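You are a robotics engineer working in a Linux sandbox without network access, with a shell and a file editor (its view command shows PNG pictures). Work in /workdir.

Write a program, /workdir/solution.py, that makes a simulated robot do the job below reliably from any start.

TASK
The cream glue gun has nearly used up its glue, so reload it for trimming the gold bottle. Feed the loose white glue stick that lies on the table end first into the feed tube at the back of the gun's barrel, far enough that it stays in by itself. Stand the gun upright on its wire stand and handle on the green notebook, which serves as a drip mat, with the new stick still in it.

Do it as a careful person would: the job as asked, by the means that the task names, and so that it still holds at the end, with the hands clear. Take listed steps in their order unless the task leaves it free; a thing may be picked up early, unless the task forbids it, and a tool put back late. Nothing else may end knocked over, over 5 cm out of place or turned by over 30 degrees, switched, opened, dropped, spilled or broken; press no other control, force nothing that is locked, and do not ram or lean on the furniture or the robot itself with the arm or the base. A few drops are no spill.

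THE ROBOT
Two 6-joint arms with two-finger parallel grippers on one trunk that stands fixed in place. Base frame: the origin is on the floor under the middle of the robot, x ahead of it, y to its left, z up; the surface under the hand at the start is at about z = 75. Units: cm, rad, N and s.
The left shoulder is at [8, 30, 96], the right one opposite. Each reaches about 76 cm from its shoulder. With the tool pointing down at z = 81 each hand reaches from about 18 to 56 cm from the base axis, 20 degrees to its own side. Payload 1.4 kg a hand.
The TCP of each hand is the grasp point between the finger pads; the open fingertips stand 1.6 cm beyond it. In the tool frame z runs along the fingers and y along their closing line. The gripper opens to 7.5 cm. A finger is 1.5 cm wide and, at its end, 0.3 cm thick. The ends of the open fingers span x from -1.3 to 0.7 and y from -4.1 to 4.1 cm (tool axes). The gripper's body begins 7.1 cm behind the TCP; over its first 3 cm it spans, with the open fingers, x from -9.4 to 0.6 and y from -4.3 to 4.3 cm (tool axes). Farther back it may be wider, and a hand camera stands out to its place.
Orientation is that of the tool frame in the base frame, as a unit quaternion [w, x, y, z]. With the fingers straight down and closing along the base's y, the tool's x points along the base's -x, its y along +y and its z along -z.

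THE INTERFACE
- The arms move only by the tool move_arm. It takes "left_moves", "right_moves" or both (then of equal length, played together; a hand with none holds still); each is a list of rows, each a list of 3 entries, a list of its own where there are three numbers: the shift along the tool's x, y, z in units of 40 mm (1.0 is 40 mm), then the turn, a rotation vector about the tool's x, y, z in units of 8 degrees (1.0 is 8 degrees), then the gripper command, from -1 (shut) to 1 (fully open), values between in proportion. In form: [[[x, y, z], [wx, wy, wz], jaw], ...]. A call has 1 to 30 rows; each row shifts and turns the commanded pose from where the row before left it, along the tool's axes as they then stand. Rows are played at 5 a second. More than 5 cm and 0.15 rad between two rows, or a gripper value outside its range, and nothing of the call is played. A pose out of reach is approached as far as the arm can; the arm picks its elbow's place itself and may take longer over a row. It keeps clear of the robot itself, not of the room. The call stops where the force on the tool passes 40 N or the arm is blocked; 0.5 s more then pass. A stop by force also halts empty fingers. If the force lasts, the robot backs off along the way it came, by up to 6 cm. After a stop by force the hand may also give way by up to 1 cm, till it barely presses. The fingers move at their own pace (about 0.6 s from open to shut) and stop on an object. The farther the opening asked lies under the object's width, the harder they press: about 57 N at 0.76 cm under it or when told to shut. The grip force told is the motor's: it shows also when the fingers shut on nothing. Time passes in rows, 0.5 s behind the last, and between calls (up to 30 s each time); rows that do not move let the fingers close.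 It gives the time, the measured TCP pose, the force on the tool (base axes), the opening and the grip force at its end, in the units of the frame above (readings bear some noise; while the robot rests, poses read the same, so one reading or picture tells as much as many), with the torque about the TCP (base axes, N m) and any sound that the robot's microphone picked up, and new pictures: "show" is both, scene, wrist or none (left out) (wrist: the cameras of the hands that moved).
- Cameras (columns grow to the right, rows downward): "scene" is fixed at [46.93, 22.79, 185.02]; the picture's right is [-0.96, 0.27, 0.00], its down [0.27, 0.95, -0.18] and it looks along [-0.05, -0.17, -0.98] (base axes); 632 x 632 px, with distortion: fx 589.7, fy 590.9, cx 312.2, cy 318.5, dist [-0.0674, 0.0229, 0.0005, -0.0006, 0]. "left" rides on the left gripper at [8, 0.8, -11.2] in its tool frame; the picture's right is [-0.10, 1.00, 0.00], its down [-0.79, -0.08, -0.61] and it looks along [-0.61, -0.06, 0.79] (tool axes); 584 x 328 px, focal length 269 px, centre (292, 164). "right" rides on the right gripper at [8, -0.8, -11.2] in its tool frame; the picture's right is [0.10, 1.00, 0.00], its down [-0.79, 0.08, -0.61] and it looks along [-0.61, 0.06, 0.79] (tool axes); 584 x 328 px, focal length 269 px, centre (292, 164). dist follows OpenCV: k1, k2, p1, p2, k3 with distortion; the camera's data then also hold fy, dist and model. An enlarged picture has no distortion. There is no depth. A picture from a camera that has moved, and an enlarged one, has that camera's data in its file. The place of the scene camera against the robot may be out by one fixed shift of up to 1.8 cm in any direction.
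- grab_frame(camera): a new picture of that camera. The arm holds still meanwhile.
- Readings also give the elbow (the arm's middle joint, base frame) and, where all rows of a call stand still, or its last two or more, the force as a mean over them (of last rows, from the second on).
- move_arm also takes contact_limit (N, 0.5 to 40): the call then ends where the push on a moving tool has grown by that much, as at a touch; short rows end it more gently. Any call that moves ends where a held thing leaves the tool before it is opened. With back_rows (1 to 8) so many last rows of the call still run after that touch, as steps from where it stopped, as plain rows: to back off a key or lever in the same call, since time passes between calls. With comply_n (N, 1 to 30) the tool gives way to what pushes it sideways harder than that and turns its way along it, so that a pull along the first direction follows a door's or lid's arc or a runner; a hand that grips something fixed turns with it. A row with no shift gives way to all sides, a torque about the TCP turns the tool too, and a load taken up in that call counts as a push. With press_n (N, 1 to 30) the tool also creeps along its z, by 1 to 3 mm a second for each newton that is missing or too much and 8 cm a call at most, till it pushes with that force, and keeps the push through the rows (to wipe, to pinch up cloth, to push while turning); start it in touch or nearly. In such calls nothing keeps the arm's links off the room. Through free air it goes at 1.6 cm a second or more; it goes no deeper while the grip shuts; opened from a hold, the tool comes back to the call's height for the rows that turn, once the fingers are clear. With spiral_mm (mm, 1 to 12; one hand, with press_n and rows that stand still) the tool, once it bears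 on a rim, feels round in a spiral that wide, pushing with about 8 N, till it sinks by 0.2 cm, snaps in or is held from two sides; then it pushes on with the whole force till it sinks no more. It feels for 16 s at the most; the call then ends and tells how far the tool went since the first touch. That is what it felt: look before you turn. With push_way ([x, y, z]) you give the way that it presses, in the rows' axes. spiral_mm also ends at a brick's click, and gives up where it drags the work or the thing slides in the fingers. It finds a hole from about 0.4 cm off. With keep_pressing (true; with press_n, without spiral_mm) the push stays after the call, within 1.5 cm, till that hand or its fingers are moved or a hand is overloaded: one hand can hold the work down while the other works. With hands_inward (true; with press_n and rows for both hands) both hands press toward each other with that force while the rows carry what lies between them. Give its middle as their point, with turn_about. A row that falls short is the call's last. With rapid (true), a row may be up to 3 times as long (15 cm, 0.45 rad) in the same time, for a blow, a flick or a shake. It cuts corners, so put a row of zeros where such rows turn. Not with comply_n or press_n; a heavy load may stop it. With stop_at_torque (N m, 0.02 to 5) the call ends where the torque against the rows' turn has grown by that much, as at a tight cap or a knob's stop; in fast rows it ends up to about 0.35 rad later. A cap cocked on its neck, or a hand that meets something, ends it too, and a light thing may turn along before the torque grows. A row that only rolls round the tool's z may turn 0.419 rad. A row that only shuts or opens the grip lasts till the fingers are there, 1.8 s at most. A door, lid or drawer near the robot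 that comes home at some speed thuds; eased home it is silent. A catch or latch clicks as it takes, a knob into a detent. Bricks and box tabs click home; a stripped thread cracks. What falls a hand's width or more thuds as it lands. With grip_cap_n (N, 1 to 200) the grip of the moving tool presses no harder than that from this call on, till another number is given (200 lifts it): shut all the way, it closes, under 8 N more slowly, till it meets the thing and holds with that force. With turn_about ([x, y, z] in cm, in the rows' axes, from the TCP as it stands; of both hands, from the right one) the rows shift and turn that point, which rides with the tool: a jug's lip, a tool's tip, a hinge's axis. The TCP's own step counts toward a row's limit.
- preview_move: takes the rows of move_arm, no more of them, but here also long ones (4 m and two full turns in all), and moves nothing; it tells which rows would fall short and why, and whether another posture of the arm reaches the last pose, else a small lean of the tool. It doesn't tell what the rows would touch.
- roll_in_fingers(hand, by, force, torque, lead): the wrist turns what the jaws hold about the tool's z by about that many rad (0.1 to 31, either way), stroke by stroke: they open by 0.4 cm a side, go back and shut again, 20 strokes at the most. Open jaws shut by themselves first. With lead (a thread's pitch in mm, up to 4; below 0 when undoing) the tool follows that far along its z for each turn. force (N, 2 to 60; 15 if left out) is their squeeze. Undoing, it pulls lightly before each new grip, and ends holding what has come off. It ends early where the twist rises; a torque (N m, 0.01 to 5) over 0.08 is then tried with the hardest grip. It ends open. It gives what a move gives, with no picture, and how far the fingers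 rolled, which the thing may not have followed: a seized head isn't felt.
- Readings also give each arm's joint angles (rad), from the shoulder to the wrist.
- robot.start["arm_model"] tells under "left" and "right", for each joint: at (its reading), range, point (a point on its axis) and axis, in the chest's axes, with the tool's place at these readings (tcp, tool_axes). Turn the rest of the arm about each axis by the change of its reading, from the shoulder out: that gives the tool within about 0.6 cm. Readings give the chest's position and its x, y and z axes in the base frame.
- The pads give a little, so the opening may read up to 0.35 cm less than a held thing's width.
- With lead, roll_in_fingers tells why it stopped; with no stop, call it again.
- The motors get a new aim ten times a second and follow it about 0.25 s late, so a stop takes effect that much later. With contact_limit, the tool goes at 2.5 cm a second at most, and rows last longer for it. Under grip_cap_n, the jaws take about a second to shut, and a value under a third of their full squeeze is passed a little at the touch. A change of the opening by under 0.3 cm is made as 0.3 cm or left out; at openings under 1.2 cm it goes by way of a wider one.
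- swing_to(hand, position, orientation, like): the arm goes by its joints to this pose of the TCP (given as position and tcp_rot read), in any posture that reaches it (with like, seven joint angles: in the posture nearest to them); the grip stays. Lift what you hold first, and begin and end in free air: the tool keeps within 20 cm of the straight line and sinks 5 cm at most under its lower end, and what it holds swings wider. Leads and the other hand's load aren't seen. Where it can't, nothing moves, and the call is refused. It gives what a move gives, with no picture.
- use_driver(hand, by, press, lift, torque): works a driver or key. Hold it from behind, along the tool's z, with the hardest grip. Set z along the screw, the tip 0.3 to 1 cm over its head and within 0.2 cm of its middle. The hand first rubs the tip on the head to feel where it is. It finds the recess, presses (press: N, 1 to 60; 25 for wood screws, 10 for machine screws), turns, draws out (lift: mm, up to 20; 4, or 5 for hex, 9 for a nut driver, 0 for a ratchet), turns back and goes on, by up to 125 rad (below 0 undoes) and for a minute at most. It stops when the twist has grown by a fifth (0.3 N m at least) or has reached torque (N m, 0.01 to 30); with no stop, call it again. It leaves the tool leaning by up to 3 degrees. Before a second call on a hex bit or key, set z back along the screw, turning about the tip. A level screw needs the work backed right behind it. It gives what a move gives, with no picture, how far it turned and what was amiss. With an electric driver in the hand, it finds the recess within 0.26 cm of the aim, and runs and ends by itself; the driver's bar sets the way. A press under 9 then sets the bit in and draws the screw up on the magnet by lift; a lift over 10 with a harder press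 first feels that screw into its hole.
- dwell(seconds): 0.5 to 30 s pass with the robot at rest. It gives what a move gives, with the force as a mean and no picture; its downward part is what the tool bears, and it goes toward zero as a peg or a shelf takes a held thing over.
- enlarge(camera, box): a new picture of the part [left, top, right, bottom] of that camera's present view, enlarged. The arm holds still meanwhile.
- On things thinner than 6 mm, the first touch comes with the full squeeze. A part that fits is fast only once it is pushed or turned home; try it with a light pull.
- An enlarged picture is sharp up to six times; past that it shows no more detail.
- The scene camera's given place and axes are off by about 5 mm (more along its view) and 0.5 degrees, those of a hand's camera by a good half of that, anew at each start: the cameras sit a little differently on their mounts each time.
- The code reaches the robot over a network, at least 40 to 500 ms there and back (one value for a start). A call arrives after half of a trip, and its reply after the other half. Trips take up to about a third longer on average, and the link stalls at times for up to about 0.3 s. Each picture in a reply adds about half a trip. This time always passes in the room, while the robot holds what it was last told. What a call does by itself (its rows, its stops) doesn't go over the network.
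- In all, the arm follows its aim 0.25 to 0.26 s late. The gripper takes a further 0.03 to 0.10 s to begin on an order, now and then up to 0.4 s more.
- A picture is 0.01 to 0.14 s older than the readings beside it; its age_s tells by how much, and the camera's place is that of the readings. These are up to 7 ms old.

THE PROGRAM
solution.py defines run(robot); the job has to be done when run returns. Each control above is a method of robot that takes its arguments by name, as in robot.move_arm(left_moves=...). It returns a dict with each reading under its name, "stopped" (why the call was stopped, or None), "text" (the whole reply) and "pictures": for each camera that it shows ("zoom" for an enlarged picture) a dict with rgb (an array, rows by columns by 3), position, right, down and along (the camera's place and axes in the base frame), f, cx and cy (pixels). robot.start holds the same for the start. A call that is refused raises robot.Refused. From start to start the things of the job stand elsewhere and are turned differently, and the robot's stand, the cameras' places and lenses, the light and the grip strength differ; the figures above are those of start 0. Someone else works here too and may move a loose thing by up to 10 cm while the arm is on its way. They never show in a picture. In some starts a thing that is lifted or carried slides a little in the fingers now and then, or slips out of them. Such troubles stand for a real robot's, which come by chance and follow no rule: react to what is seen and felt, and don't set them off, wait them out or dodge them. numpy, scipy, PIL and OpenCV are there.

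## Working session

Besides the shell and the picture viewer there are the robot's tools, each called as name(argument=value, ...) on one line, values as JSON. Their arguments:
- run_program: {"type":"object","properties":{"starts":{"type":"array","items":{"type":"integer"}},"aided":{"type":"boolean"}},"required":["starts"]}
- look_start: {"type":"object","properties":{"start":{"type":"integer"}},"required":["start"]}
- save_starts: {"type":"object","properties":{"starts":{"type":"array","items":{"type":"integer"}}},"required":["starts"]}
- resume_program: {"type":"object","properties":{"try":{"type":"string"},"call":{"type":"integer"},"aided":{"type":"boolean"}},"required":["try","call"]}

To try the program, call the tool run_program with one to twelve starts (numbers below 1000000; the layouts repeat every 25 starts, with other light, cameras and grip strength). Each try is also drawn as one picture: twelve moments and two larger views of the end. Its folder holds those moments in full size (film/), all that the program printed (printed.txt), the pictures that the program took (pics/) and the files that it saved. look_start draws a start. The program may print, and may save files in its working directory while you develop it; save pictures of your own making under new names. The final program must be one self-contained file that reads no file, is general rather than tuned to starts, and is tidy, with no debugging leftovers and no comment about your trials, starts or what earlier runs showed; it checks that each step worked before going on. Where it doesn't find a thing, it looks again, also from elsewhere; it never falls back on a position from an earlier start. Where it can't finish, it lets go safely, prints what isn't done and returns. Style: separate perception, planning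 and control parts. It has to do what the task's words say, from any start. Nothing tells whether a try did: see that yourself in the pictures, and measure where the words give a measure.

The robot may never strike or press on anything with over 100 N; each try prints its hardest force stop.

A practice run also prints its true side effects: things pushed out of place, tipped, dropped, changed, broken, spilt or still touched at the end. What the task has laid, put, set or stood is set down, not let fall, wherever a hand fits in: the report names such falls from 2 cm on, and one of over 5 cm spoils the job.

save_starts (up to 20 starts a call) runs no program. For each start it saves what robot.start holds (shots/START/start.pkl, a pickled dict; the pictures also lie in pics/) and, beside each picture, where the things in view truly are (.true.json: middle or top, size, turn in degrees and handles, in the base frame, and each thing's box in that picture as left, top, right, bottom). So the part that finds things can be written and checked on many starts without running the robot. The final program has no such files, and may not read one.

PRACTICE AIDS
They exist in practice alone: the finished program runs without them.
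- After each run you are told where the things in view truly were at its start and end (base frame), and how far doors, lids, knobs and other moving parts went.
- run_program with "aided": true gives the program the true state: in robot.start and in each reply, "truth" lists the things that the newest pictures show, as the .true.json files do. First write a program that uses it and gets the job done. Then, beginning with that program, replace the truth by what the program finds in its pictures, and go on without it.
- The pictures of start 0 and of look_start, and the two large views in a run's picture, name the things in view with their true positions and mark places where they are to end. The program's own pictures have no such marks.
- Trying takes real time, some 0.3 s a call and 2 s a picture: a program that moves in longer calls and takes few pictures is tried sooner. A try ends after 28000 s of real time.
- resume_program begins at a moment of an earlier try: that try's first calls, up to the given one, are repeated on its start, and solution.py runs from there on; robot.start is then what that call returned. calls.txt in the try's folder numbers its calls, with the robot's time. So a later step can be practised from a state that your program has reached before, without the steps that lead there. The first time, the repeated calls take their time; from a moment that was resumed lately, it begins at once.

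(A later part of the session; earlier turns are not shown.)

View /workdir/pics/m0.png

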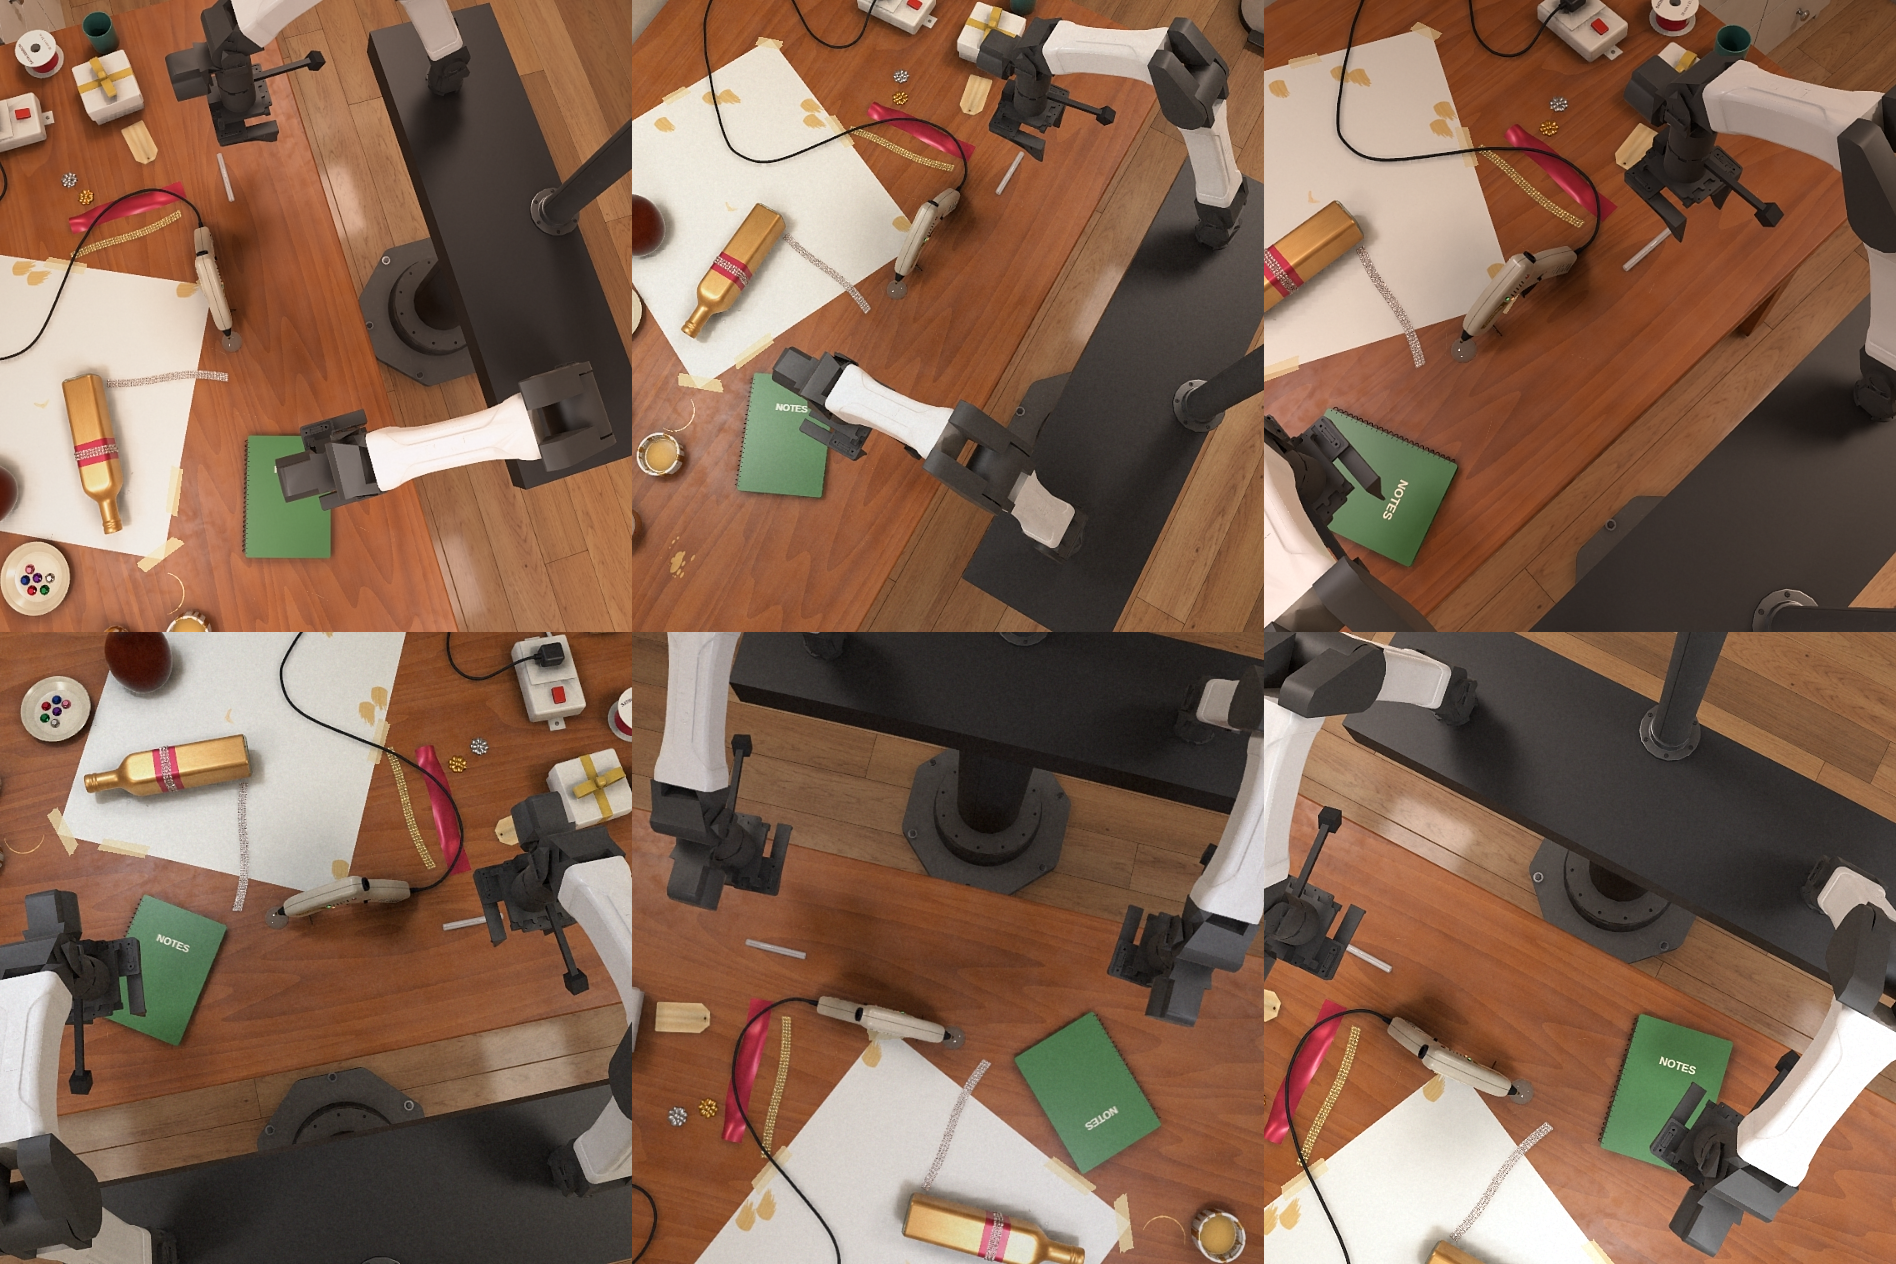

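View /workdir/pics/m1.png

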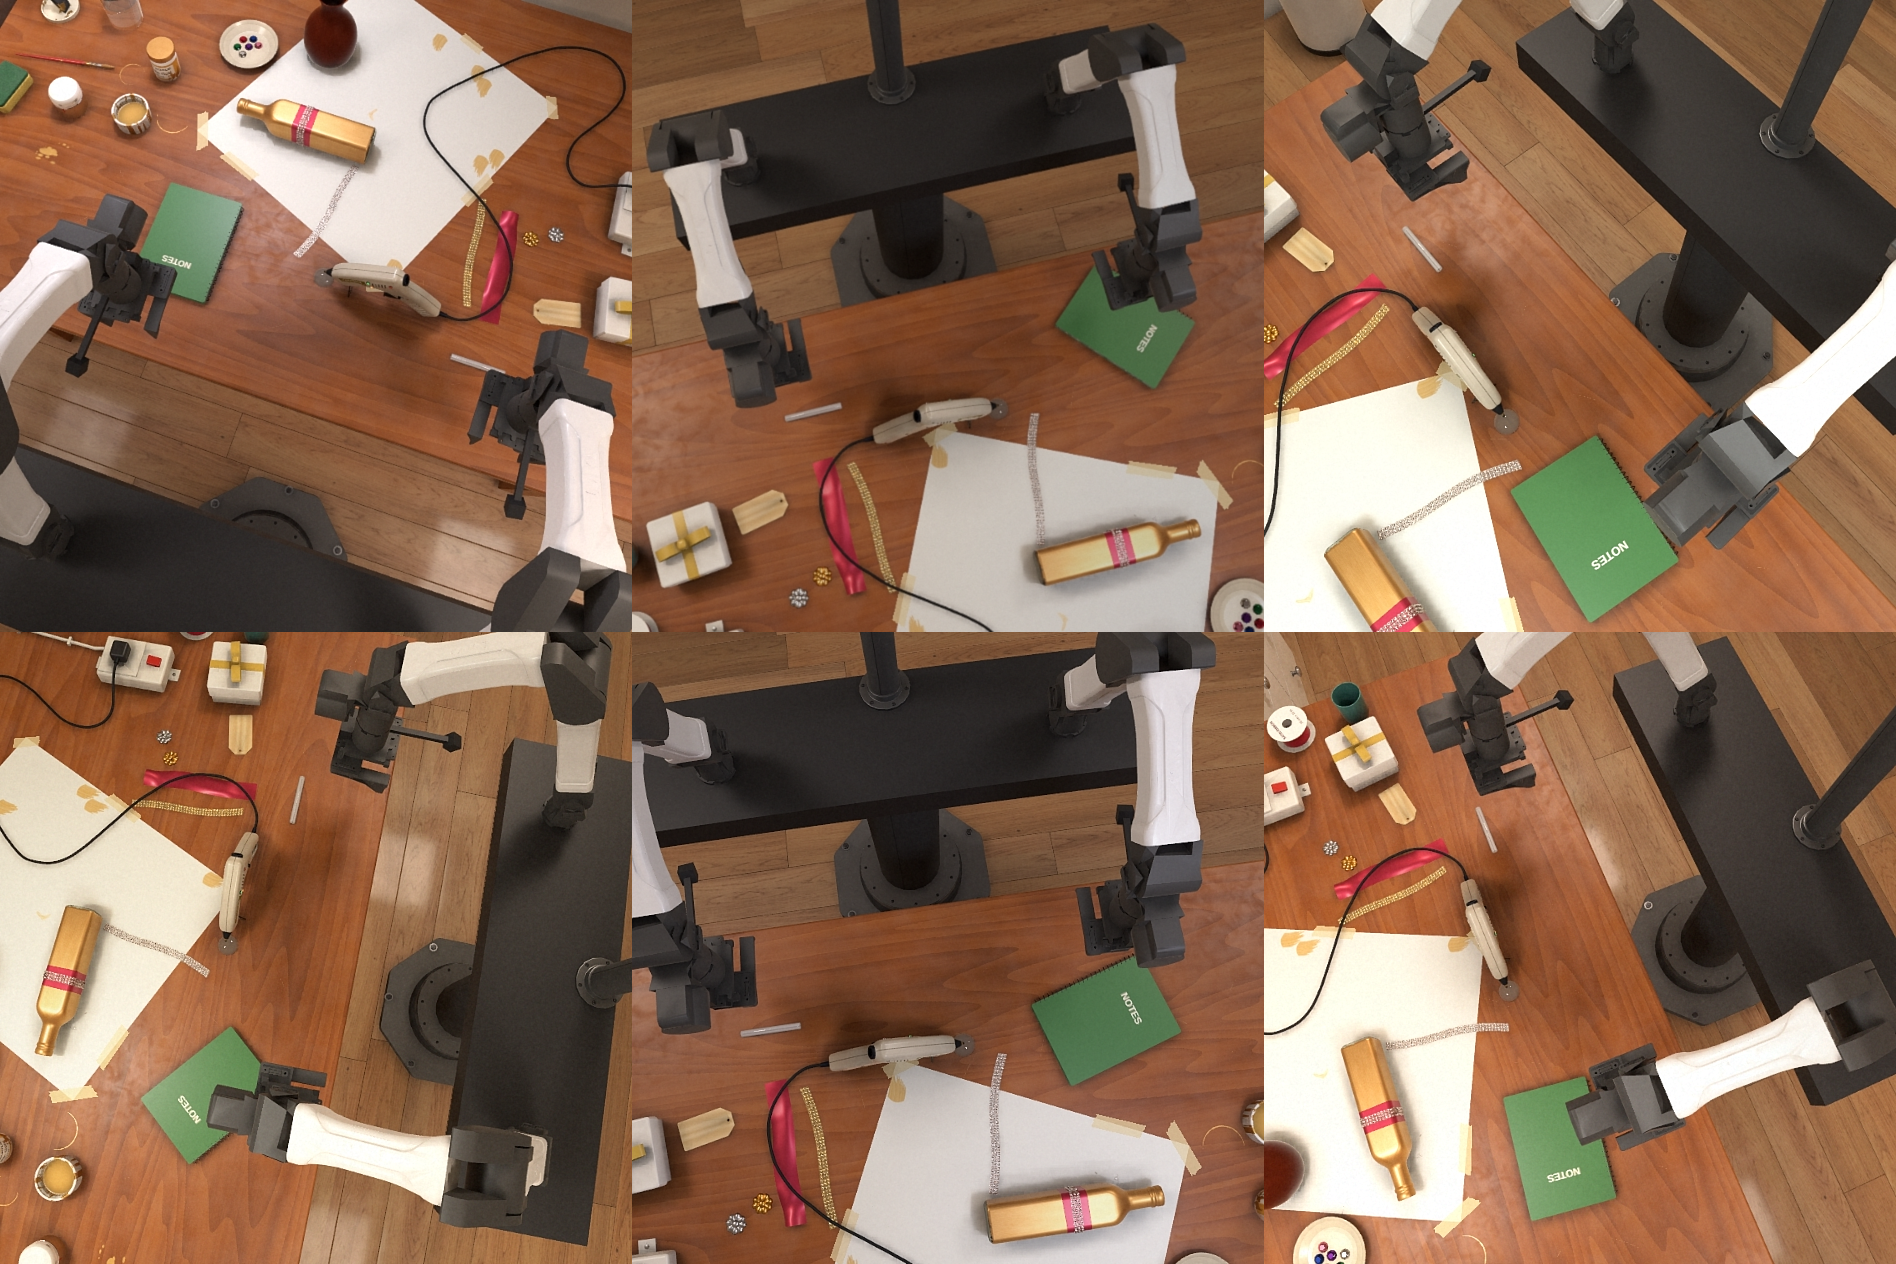

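```bash
mkdir -p /workdir/dev && cd /workdir && cat > dev/base.py <<'EOF'
import pickle, time
import numpy as np, cv2
from scipy.spatial.transform import Rotation as Rot

def unit(v):
    v=np.asarray(v,float); return v/np.linalg.norm(v)
def quat_to_R(q): return Rot.from_quat([q[1],q[2],q[3],q[0]]).as_matrix()
def frame(z,x):
    z=unit(z); x=np.asarray(x,float); x=unit(x-z*(x@z)); return np.column_stack([x,np.cross(z,x),z])

class Rig:
    def __init__(s,robot):
        s.r=robot; s.last=robot.start; s.log=[('start',robot.start)]
        s.cmd={h:s.pose(h) for h in('left','right')}
        s.jaw={h:(1.0 if s.last[h+'_finger_gap']>7 else -1.0) for h in('left','right')}
    def pose(s,h): return np.array(s.last[h+'_position'],float),quat_to_R(s.last[h+'_tcp_rot'])
    def rows(s,h,p,R,jaw,step=3.0,turn=0.12,n=None):
        p0,R0=s.cmd[h]; w=Rot.from_matrix(R0.T@R).as_rotvec()
        n=n or max(1,int(np.ceil(max(np.linalg.norm(p-p0)/step,np.linalg.norm(w)/turn))))
        out=[]
        for i in range(n):
            Ri=R0@Rot.from_rotvec(w*i/n).as_matrix()
            out.append([(Ri.T@(p-p0)/n/4).tolist(),(w/n/np.radians(8)).tolist(),float(jaw)])
        return out
    def go(s,h,p=None,R=None,jaw=None,tag='',step=3.0,turn=0.12,hold=0,**kw):
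        p=s.cmd[h][0] if p is None else np.asarray(p,float); R=s.cmd[h][1] if R is None else R
        if jaw is not None: s.jaw[h]=jaw
        rows=s.rows(h,p,R,s.jaw[h],step,turn)+[[[0,0,0],[0,0,0],float(s.jaw[h])]]*hold
        for i in range(0,len(rows),30):
            s.last=s.r.move_arm(**{h+'_moves':rows[i:i+30]},**kw)
            if s.last['stopped']: break
        s.cmd[h]=(p,R); s.report(h,tag); return s.last
    def report(s,h,tag):
        p,R=s.cmd[h]; pm,Rm=s.pose(h)
        print(f"{tag:10s} {h[0]} t={s.last['time_s']:.1f} pos",pm.round(2),'err',(pm-p).round(2),np.degrees(Rot.from_matrix(Rm@R.T).as_rotvec()).round(1),'F',s.last[h+'_wrist_force'],'gap',s.last[h+'_finger_gap'],s.last[h+'_grip_force'],s.last['stopped'] or '')
        s.log.append((tag,s.last))
    def grab(s,cam,tag=''):
        r=s.r.grab_frame(camera=cam); s.log.append((tag,r)); return r
    def zoom(s,cam,box,tag=''):
        r=s.r.enlarge(camera=cam,box=[int(b) for b in box]); s.log.append((tag,r)); return r
    def save(s): pickle.dump(s.log,open('log.pkl','wb'))
def thing(rep,name):
    for t in rep.get('truth',[]) if isinstance(rep.get('truth'),list) else rep['truth']['things']:
        if t['name']==name: return t
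def project(c,P):
    d=np.asarray(P,float)-c['position']; z=d@c['along']; x=d@c['right']/z; y=d@c['down']/z
    if c.get('dist') is not None:
        k1,k2,p1,p2,k3=c['dist']; r2=x*x+y*y; g=1+k1*r2+k2*r2**2+k3*r2**3
        x,y=x*g+2*p1*x*y+p2*(r2+2*x*x),y*g+p1*(r2+2*y*y)+2*p2*x*y
    return np.stack([c['cx']+c['f']*x,c['cy']+c.get('fy',c['f'])*y],-1)
EOF
cat > dev/e1.py <<'EOF'
def run(robot):
    g=Rig(robot)
    try:
        print(type(robot.start['truth']))
        gun=np.array(thing(robot.start,'glue gun')['centre']); gx=gun[0]
        u=project(robot.start['pictures']['scene'],gun)
        r=g.zoom('scene',[u[0]-80,u[1]-80,u[0]+80,u[1]+80],'sz'); print(r['text']); print({k:v for k,v in r['pictures']['zoom'].items() if k!='rgb'},r['pictures']['zoom']['rgb'].shape, list(r.keys()))
        for i in range(3): g.go('right',tag='zero')
        print(g.last['text'])
        g.go('right',[42,-30,95],tag='up')
        for i in range(2): g.go('right',tag='zero')
        RA=frame([0,0,-1],[0,-1,0])
        g.go('right',[gx-5,-22,96],RA,tag='back0',show='wrist')
        g.go('right',[gx,-17,94],RA,tag='back1',show='wrist')
        c=g.last['pictures']['right']; u=project(c,[gx,-9,86.5])
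        r=g.zoom('right',[u[0]-60,u[1]-60,u[0]+60,u[1]+60],'back1z'); print({k:v for k,v in r['pictures']['zoom'].items() if k!='rgb'},r['pictures']['zoom']['rgb'].shape)
        a=np.radians(20); RB=frame([0,np.sin(a),-np.cos(a)],[0,-1,0])
        g.go('right',[gx,-16,91],RB,tag='back2',show='both')
        c=g.last['pictures']['right']; u=project(c,[gx,-9,86.5])
        r=g.zoom('right',[u[0]-60,u[1]-60,u[0]+60,u[1]+60],'back2z')
        g.go('right',[45,-32,96],RA,tag='away')
        g.go('left',[40,28,95],tag='lup')
        a=np.radians(30); RS=frame([np.sin(a),0,-np.cos(a)],[-1,0,0])
        g.go('left',[gx-14,-6,92],RS,tag='side0',show='wrist')
        a=np.radians(50); RS=frame([np.sin(a),0,-np.cos(a)],[-1,0,0])
        g.go('left',[gx-10,-6,88],RS,tag='side1',show='wrist')
        g.zoom('left',[150,0,450,200],'side1z')
        g.go('left',[gx-10,-6,85],RS,tag='side2',show='wrist')
        g.zoom('left',[200,80,400,230],'side2z')
    finally: g.save()
EOF
cat dev/base.py dev/e1.py > solution.py
```

```text
(no output)
```

run_program(starts=[0], aided=true)

```text
start 0: the program ran to its end; ended at 19 s after 19 calls; force stops 0; side effects: none; picture: runs/002_start0/film.png
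truly, at the start (base frame, cm): glue stick middle [50.0, -27.0, 75.5], turned 0.0 degrees; glue gun feed tube top [57.0, -6.2, 84.9], turned 0.0 degrees; glue gun middle [57.0, -7.3, 81.4], turned -90.0 degrees; notebook middle [54.6, 34.2, 75.6], turned 164.0 degrees; glue gun trigger middle [57.0, -8.4, 79.4], slid to -0.0 (shut 0.0, open 1.4); wooden gift tag middle [64.5, -39.0, 75.1], turned -78.0 degrees; red satin ribbon middle [70.0, -26.6, 75.2], its own corners [[58.4, -25.2, 75.0], [58.7, -28.9, 75.0], [81.4, -27.5, 75.7], [81.4, -24.2, 75.1]], 100% lying open; gold rhinestone strip middle [71.4, -20.9, 75.1], its own corners [[60.1, -21.8, 75.1], [60.3, -23.2, 75.1], [82.9, -20.7, 75.1], [82.7, -19.2, 75.1]], 100% lying open; box lid middle [67.5, -51.0, 80.2], turned -84.0 degrees; wire stand middle [57.0, -0.8, 76.0], turned to -0.0 degrees (shut 0.0, open 62.0); gift box middle [67.5, -51.0, 77.6], turned -84.0 degrees; silver rhinestone strip middle [70.2, 8.0, 75.1], its own corners [[59.6, 11.7, 75.1], [59.2, 10.2, 75.1], [81.1, 5.1, 75.1], [81.5, 6.6, 75.1]], 100% lying open; gold rosette middle [77.5, -31.0, 75.4], turned -80.0 degrees; silver rosette middle [80.0, -35.5, 75.4], turned -60.0 degrees; glue stick cup middle [66.5, -63.5, 78.0], turned -90.0 degrees
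truly, at the end (base frame, cm): glue stick middle [50.0, -27.0, 75.5], turned 0.0 degrees; glue gun feed tube top [57.0, -6.2, 84.9], turned 0.0 degrees; glue gun middle [57.0, -7.3, 81.4], turned -90.0 degrees; notebook middle [54.6, 34.2, 75.6], turned 164.0 degrees; heat switch middle [55.3, -9.5, 82.0], slid to 0.0 (shut 0.0, open 0.6); glue gun trigger middle [57.0, -8.4, 79.4], slid to -0.0 (shut 0.0, open 1.4); wire stand middle [57.0, -0.8, 76.0], turned to -0.0 degrees (shut 0.0, open 62.0); silver rhinestone strip middle [70.2, 8.0, 75.1], its own corners [[59.6, 11.7, 75.1], [59.2, 10.2, 75.1], [81.1, 5.1, 75.1], [81.5, 6.6, 75.1]], 100% lying open; gold rhinestone strip middle [71.4, -20.9, 75.1], its own corners [[60.1, -21.8, 75.1], [60.3, -23.2, 75.1], [82.9, -20.7, 75.1], [82.7, -19.2, 75.1]], 100% lying open; red satin ribbon middle [70.0, -26.6, 75.2], its own corners [[58.4, -25.2, 75.0], [58.7, -28.9, 75.0], [81.4, -27.5, 75.7], [81.4, -24.2, 75.1]], 100% lying open; wooden gift tag middle [64.5, -39.0, 75.1], turned -78.0 degrees; gold rosette middle [77.5, -31.0, 75.4], turned -80.0 degrees; box lid middle [67.5, -51.0, 80.2], turned -84.0 degrees; gold bottle middle [84.8, 17.8, 78.2], turned -90.0 degrees; gift box middle [67.5, -51.0, 77.6], turned -84.0 degrees
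truly, parts that move: glue gun trigger slides from 0 (shut) to 14 (open) mm: -0 at the start, -0 to -0 on the way, -0 at the end; wire stand turns from 0 (shut) to 62 (open) degrees: -0 at the start, -0 to -0 on the way, -0 at the end; heat switch slides from 0 (shut) to 6 (open) mm: 0 at the start, 0 to 0 on the way, 0 at the end
8.43] err [0.   0.02 0.  ] [-0.1 -0.   0. ] F [-0.3, 0.3, 0.1] gap 7.5 0.0 
time_s: 2.4
left_position: [39.69, 29.73, 88.49]
left_tcp_rot: [0.0, 0.004, 1.0, -0.003]
left_wrist_force: [-0.8, -0.1, 0.5]
left_mean force: [0.09, 0.24, -0.05]
left_wrist_torque: [-0.04, 0.02, 0.0]
left_finger_gap: 7.5
left_grip_force: 0.1
left_joint angles: [0.005, 0.466, 0.0, 1.628, 1.047, 1.564, -0.003]
left_elbow: [19.91, 29.91, 119.6]
right_position: [39.65, -29.92, 88.43]
right_tcp_rot: [-0.001, -0.005, 1.0, -0.003]
right_wrist_force: [-0.3, 0.3, 0.1]
right_mean force: [0.36, 0.13, 0.1]
right_wrist_torque: [-0.01, -0.06, 0.01]
right_finger_gap: 7.5
right_grip_force: 0.0
right_joint angles: [0.005, 0.468, 0.0, 1.63, 1.045, 1.578, -0.005]
right_elbow: [19.89, -29.92, 119.62]
right joints allow a turn about the tool's z of: [2.094, -2.094]
chest position: [-0.01, 0.0, 95.98]
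chest axes: [[1.0, 0.0, 0.0], [0.0, 1.0, 0.0], [0.0, 0.0, 1.0]]
up         r t=3.6 pos [ 41.92 -29.99  95.04] err [-0.08  0.01  0.04] [-0.1 -0.2 -0.1] F [-2.1, 0.4, -1.3] gap 7.5 0.1 
zero       r t=4.4 pos [ 41.99 -30.01  95.06] err [-0.01 -0.01  0.06] [-0.1 -0.3 -0.1] F [-4.7, 1.0, -1.5] gap 7.5 0.1 
zero       r t=5.1 pos [ 42.   -30.01  95.06] err [ 0.   -0.01  0.06] [-0.1 -0.3 -0.1] F [-5.6, 1.4, -2.0] gap 7.5 0.1 
back0      r t=7.9 pos [ 48.74 -24.57  95.82] err [-3.26 -2.57 -0.18] [  0.2  -0.7 -26.1] F [-5.5, -1.2, -1.0] gap 7.5 0.1 
back1      r t=8.7 pos [ 49.13 -24.34  95.58] err [-7.87 -7.34  1.58] [  0.2  -0.9 -26. ] F [-6.5, -2.1, -3.2] gap 7.5 0.0 
{'position': array([ 46.18, -31.84, 106.58]), 'right': array([-0.9371,  0.3487, -0.0146]), 'down': array([0.2661, 0.741 , 0.6165]), 'along': array([ 0.2257,  0.5739, -0.7872]), 'f': 735.0, 'cx': 338.5, 'cy': -8.2, 'age_s': 0.089} (328, 584, 3)
back2      r t=10.0 pos [ 49.73 -23.26  91.96] err [-7.27 -7.26  0.96] [ -0.5  -0.1 -25.4] F [10.1, 2.3, 1.5] gap 7.5 0.1 
away       r t=12.2 pos [ 32.39 -32.34  97.21] err [-12.61  -0.34   1.21] [  0.5  -0.8 -25.5] F [4.6, 0.6, 1.4] gap 7.5 0.1 
lup        l t=13.3 pos [39.9  28.22 94.43] err [-0.1   0.22 -0.57] [ 0.   1.  -0.1] F [-5.6, 1.5, -3.0] gap 7.5 0.0 
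side0      l t=16.3 pos [42.7  -5.86 92.32] err [-0.3   0.14  0.32] [-0.6 -0.3 -0.1] F [-8.5, 10.8, -2.7] gap 7.5 0.1 
side1      l t=17.5 pos [47.   -5.86 87.32] err [ 0.    0.14 -0.68] [0.4 0.8 0.2] F [3.6, -4.7, -0.2] gap 7.5 0.1 
side2      l t=18.5 pos [47.25 -6.14 86.06] err [ 0.25 -0.14  1.06] [-1.1 -0.6  0.1] F [0.2, -0.7, 1.5] gap 7.5 0.1
```

```bash
cd /workdir/runs/002_start0; ls . pics; head -12 printed.txt | cut -c1-600; cat calls.txt | cut -c1-200; python3 -c "
import pickle
L=pickle.load(open('log.pkl','rb'))
for t,r in L:
    if t in('back0','back1','away'): print(t,[l for l in r['text'].split('\n') if not l.startswith('left') and not l.startswith('chest')], list(r.keys()))
"
```

```text
.:
calls.txt
film
film.png
log.pkl
pics
printed.txt
solution.py

pics:
000_left.json
000_left.png
000_right.json
000_right.png
000_scene.json
000_scene.png
001_zoom.json
001_zoom.png
009_right.json
009_right.png
010_right.json
010_right.png
011_zoom.json
011_zoom.png
012_right.json
012_right.png
012_scene.json
012_scene.png
013_zoom.json
013_zoom.png
016_left.json
016_left.png
018_left.json
018_left.png
019_zoom.json
019_zoom.png
020_left.json
020_left.png
021_zoom.json
021_zoom.png
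<class 'list'>
3.91 times; it has an f, cx and cy of its own
{'position': array([ 46.93,  22.79, 185.02]), 'right': array([-0.962,  0.273,  0.   ]), 'down': array([ 0.2686,  0.9464, -0.1794]), 'along': array([-0.049 , -0.1726, -0.9838]), 'f': 2308.4, 'cx': 707.2, 'cy': 475.7, 'age_s': 0.085} (632, 632, 3) ['stopped', 'text', '3.91 times; it has an f, cx and cy of its own', 'truth', 'pictures']
zero       r t=0.9 pos [ 39.65 -29.92  88.43] err [0.   0.02 0.  ] [-0.1 -0.   0. ] F [0.2, 0.2, -0.3] gap 7.5 0.1 
zero       r t=1.6 pos [ 39.65 -29.92  88.43] err [0.   0.02 0.  ] [-0.1 -0.   0. ] F [0.0, 0.8, 0.2] gap 7.5 0.1 
zero       r t=2.4 pos [ 39.65 -29.92  88.43] err [0.   0.02 0.  ] [-0.1 -0.   0. ] F [-0.3, 0.3, 0.1] gap 7.5 0.0 
time_s: 2.4
left_position: [39.69, 29.73, 88.49]
left_tcp_rot: [0.0, 0.004, 1.0, -0.003]
left_wrist_force: [-0.8, -0.1, 0.5]
left_mean force: [0.09, 0.24, -0.05]
left_wrist_torque: [-0.04, 0.02, 0.0]
1 0.1 s enlarge
2 0.9 s move_arm
3 1.6 s move_arm
4 2.4 s move_arm
5 3.6 s move_arm
6 4.4 s move_arm
7 5.1 s move_arm
8 7.9 s move_arm
9 8.7 s move_arm
10 8.8 s enlarge
11 10.0 s move_arm
12 10.2 s enlarge
13 12.2 s move_arm
14 13.3 s move_arm
15 16.3 s move_arm
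16 17.5 s move_arm
17 17.6 s enlarge
18 18.5 s move_arm
19 18.6 s enlarge
back0 ['time_s: 7.9', 'right_position: [48.74, -24.57, 95.82]', 'right_tcp_rot: [0.005, -0.529, 0.849, -0.003]', 'right_wrist_force: [-5.5, -1.2, -1.0]', 'right_wrist_torque: [0.0, 0.01, -0.05]', 'right_finger_gap: 7.5', 'right_grip_force: 0.1', 'right_joint angles: [0.208, 0.787, 0.0, 0.813, 1.529, 1.574, -0.906]', 'right_elbow: [26.3, -25.7, 114.62]', 'right hand out of reach, approached as far as the arm can: row 11 (row 11: joint 4 at its end (1 is at the shoulder); short by 1.1 cm and 0.105 rad)', "right joints allow a turn about the tool's z of: [0.0, -1.047]"] ['stopped', 'text', 'time_s', 'left_position', 'left_tcp_rot', 'left_wrist_force', 'left_wrist_torque', 'left_finger_gap', 'left_grip_force', 'left_joint angles', 'left_elbow', 'right_position', 'right_tcp_rot', 'right_wrist_force', 'right_wrist_torque', 'right_finger_gap', 'right_grip_force', 'right_joint angles', 'right_elbow', 'right hand out of reach, approached as far as the arm can', "right joints allow a turn about the tool's z of", 'chest position', 'chest axes', 'truth', 'pictures']
back1 ['time_s: 8.7', 'right_position: [49.13, -24.34, 95.58]', 'right_tcp_rot: [0.007, -0.53, 0.848, -0.004]', 'right_wrist_force: [-6.5, -2.1, -3.2]', 'right_wrist_torque: [-0.01, -0.04, -0.02]', 'right_finger_gap: 7.5', 'right_grip_force: 0.0', 'right_joint angles: [0.211, 0.806, 0.0, 0.791, 1.531, 1.574, -0.906]', 'right_elbow: [26.59, -25.62, 114.3]', 'right hand out of reach, approached as far as the arm can: row 1 (row 1: joint 4 at its end (1 is at the shoulder); short by 2.1 cm and 0.0 rad)', "right joints allow a turn about the tool's z of: [0.0, -1.047]"] ['stopped', 'text', 'time_s', 'left_position', 'left_tcp_rot', 'left_wrist_force',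 'left_wrist_torque', 'left_finger_gap', 'left_grip_force', 'left_joint angles', 'left_elbow', 'right_position', 'right_tcp_rot', 'right_wrist_force', 'right_wrist_torque', 'right_finger_gap', 'right_grip_force', 'right_joint angles', 'right_elbow', 'right hand out of reach, approached as far as the arm can', "right joints allow a turn about the tool's z of", 'chest position', 'chest axes', 'truth', 'pictures']
away ['time_s: 12.2', 'right_position: [32.39, -32.34, 97.21]', 'right_tcp_rot: [0.008, -0.534, 0.846, -0.002]', 'right_wrist_force: [4.6, 0.6, 1.4]', 'right_wrist_torque: [0.05, -0.02, -0.03]', 'right_finger_gap: 7.5', 'right_grip_force: 0.1', 'right_joint angles: [0.056, 0.028, 0.0, 1.827, 1.271, 1.567, -1.07]', 'right_elbow: [8.71, -29.8, 122.39]', "right joints allow a turn about the tool's z of: [3.316, -0.873]"] ['stopped', 'text', 'time_s', 'left_position', 'left_tcp_rot', 'left_wrist_force', 'left_wrist_torque', 'left_finger_gap', 'left_grip_force', 'left_joint angles', 'left_elbow', 'right_position', 'right_tcp_rot', 'right_wrist_force', 'right_wrist_torque', 'right_finger_gap', 'right_grip_force', 'right_joint angles', 'right_elbow', "right joints allow a turn about the tool's z of", 'chest position', 'chest axes', 'truth', 'pictures']
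```

View /workdir/runs/002_start0/film.png

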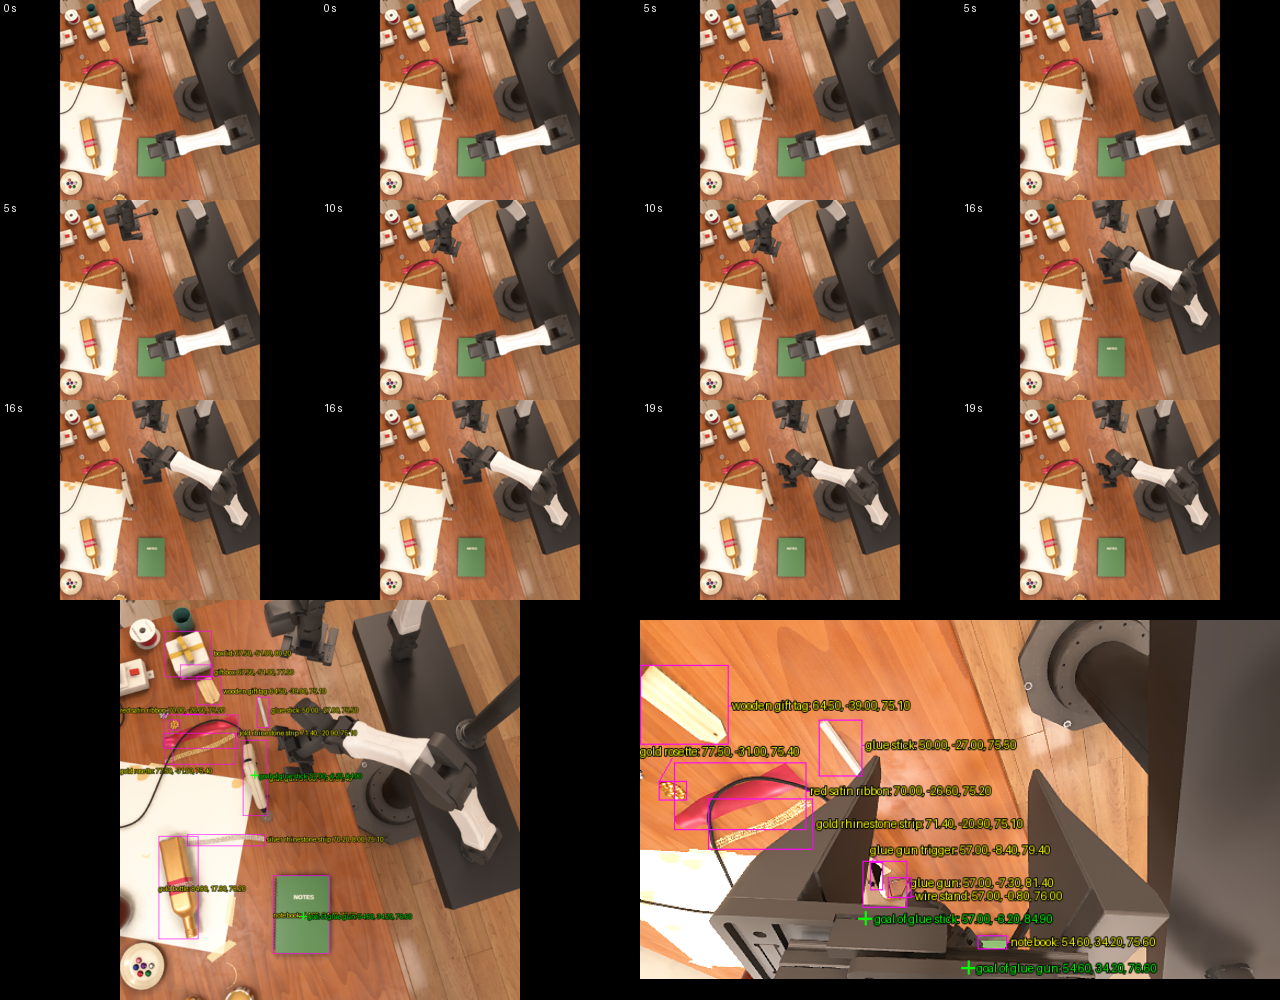

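```bash
cd /workdir; cat > dev/mont.py <<'EOF'
import sys
from PIL import Image, ImageDraw
def mont(files,out,cols=2,scale=1.0):
    ims=[Image.open(f).convert('RGB') if isinstance(f,str) else Image.fromarray(f) for f in files]
    ims=[i.resize((int(i.width*scale),int(i.height*scale)),Image.LANCZOS) for i in ims]
    w=max(i.width for i in ims)
    rows=[ims[i:i+cols] for i in range(0,len(ims),cols)]
    hs=[max(i.height for i in r) for r in rows]
    W=Image.new('RGB',(w*cols,sum(hs))); y=0;k=0
    for r,h in zip(rows,hs):
        for j,i in enumerate(r):
            W.paste(i,(j*w,y))
            if isinstance(files[k],str): ImageDraw.Draw(W).text((j*w+3,y+3),files[k].split('/')[-1],fill=(0,0,255))
            k+=1
        y+=h
    W.save(out)
if __name__=='__main__': mont(sys.argv[3:],'/workdir/pics/m.png',int(sys.argv[1]),float(sys.argv[2]))
EOF
cd runs/002_start0/pics; python3 /workdir/dev/mont.py 2 1.3 016_left.png 018_left.png 019_zoom.png 020_left.png 021_zoom.png 012_right.png 001_zoom.png
```

```text
(no output)
```

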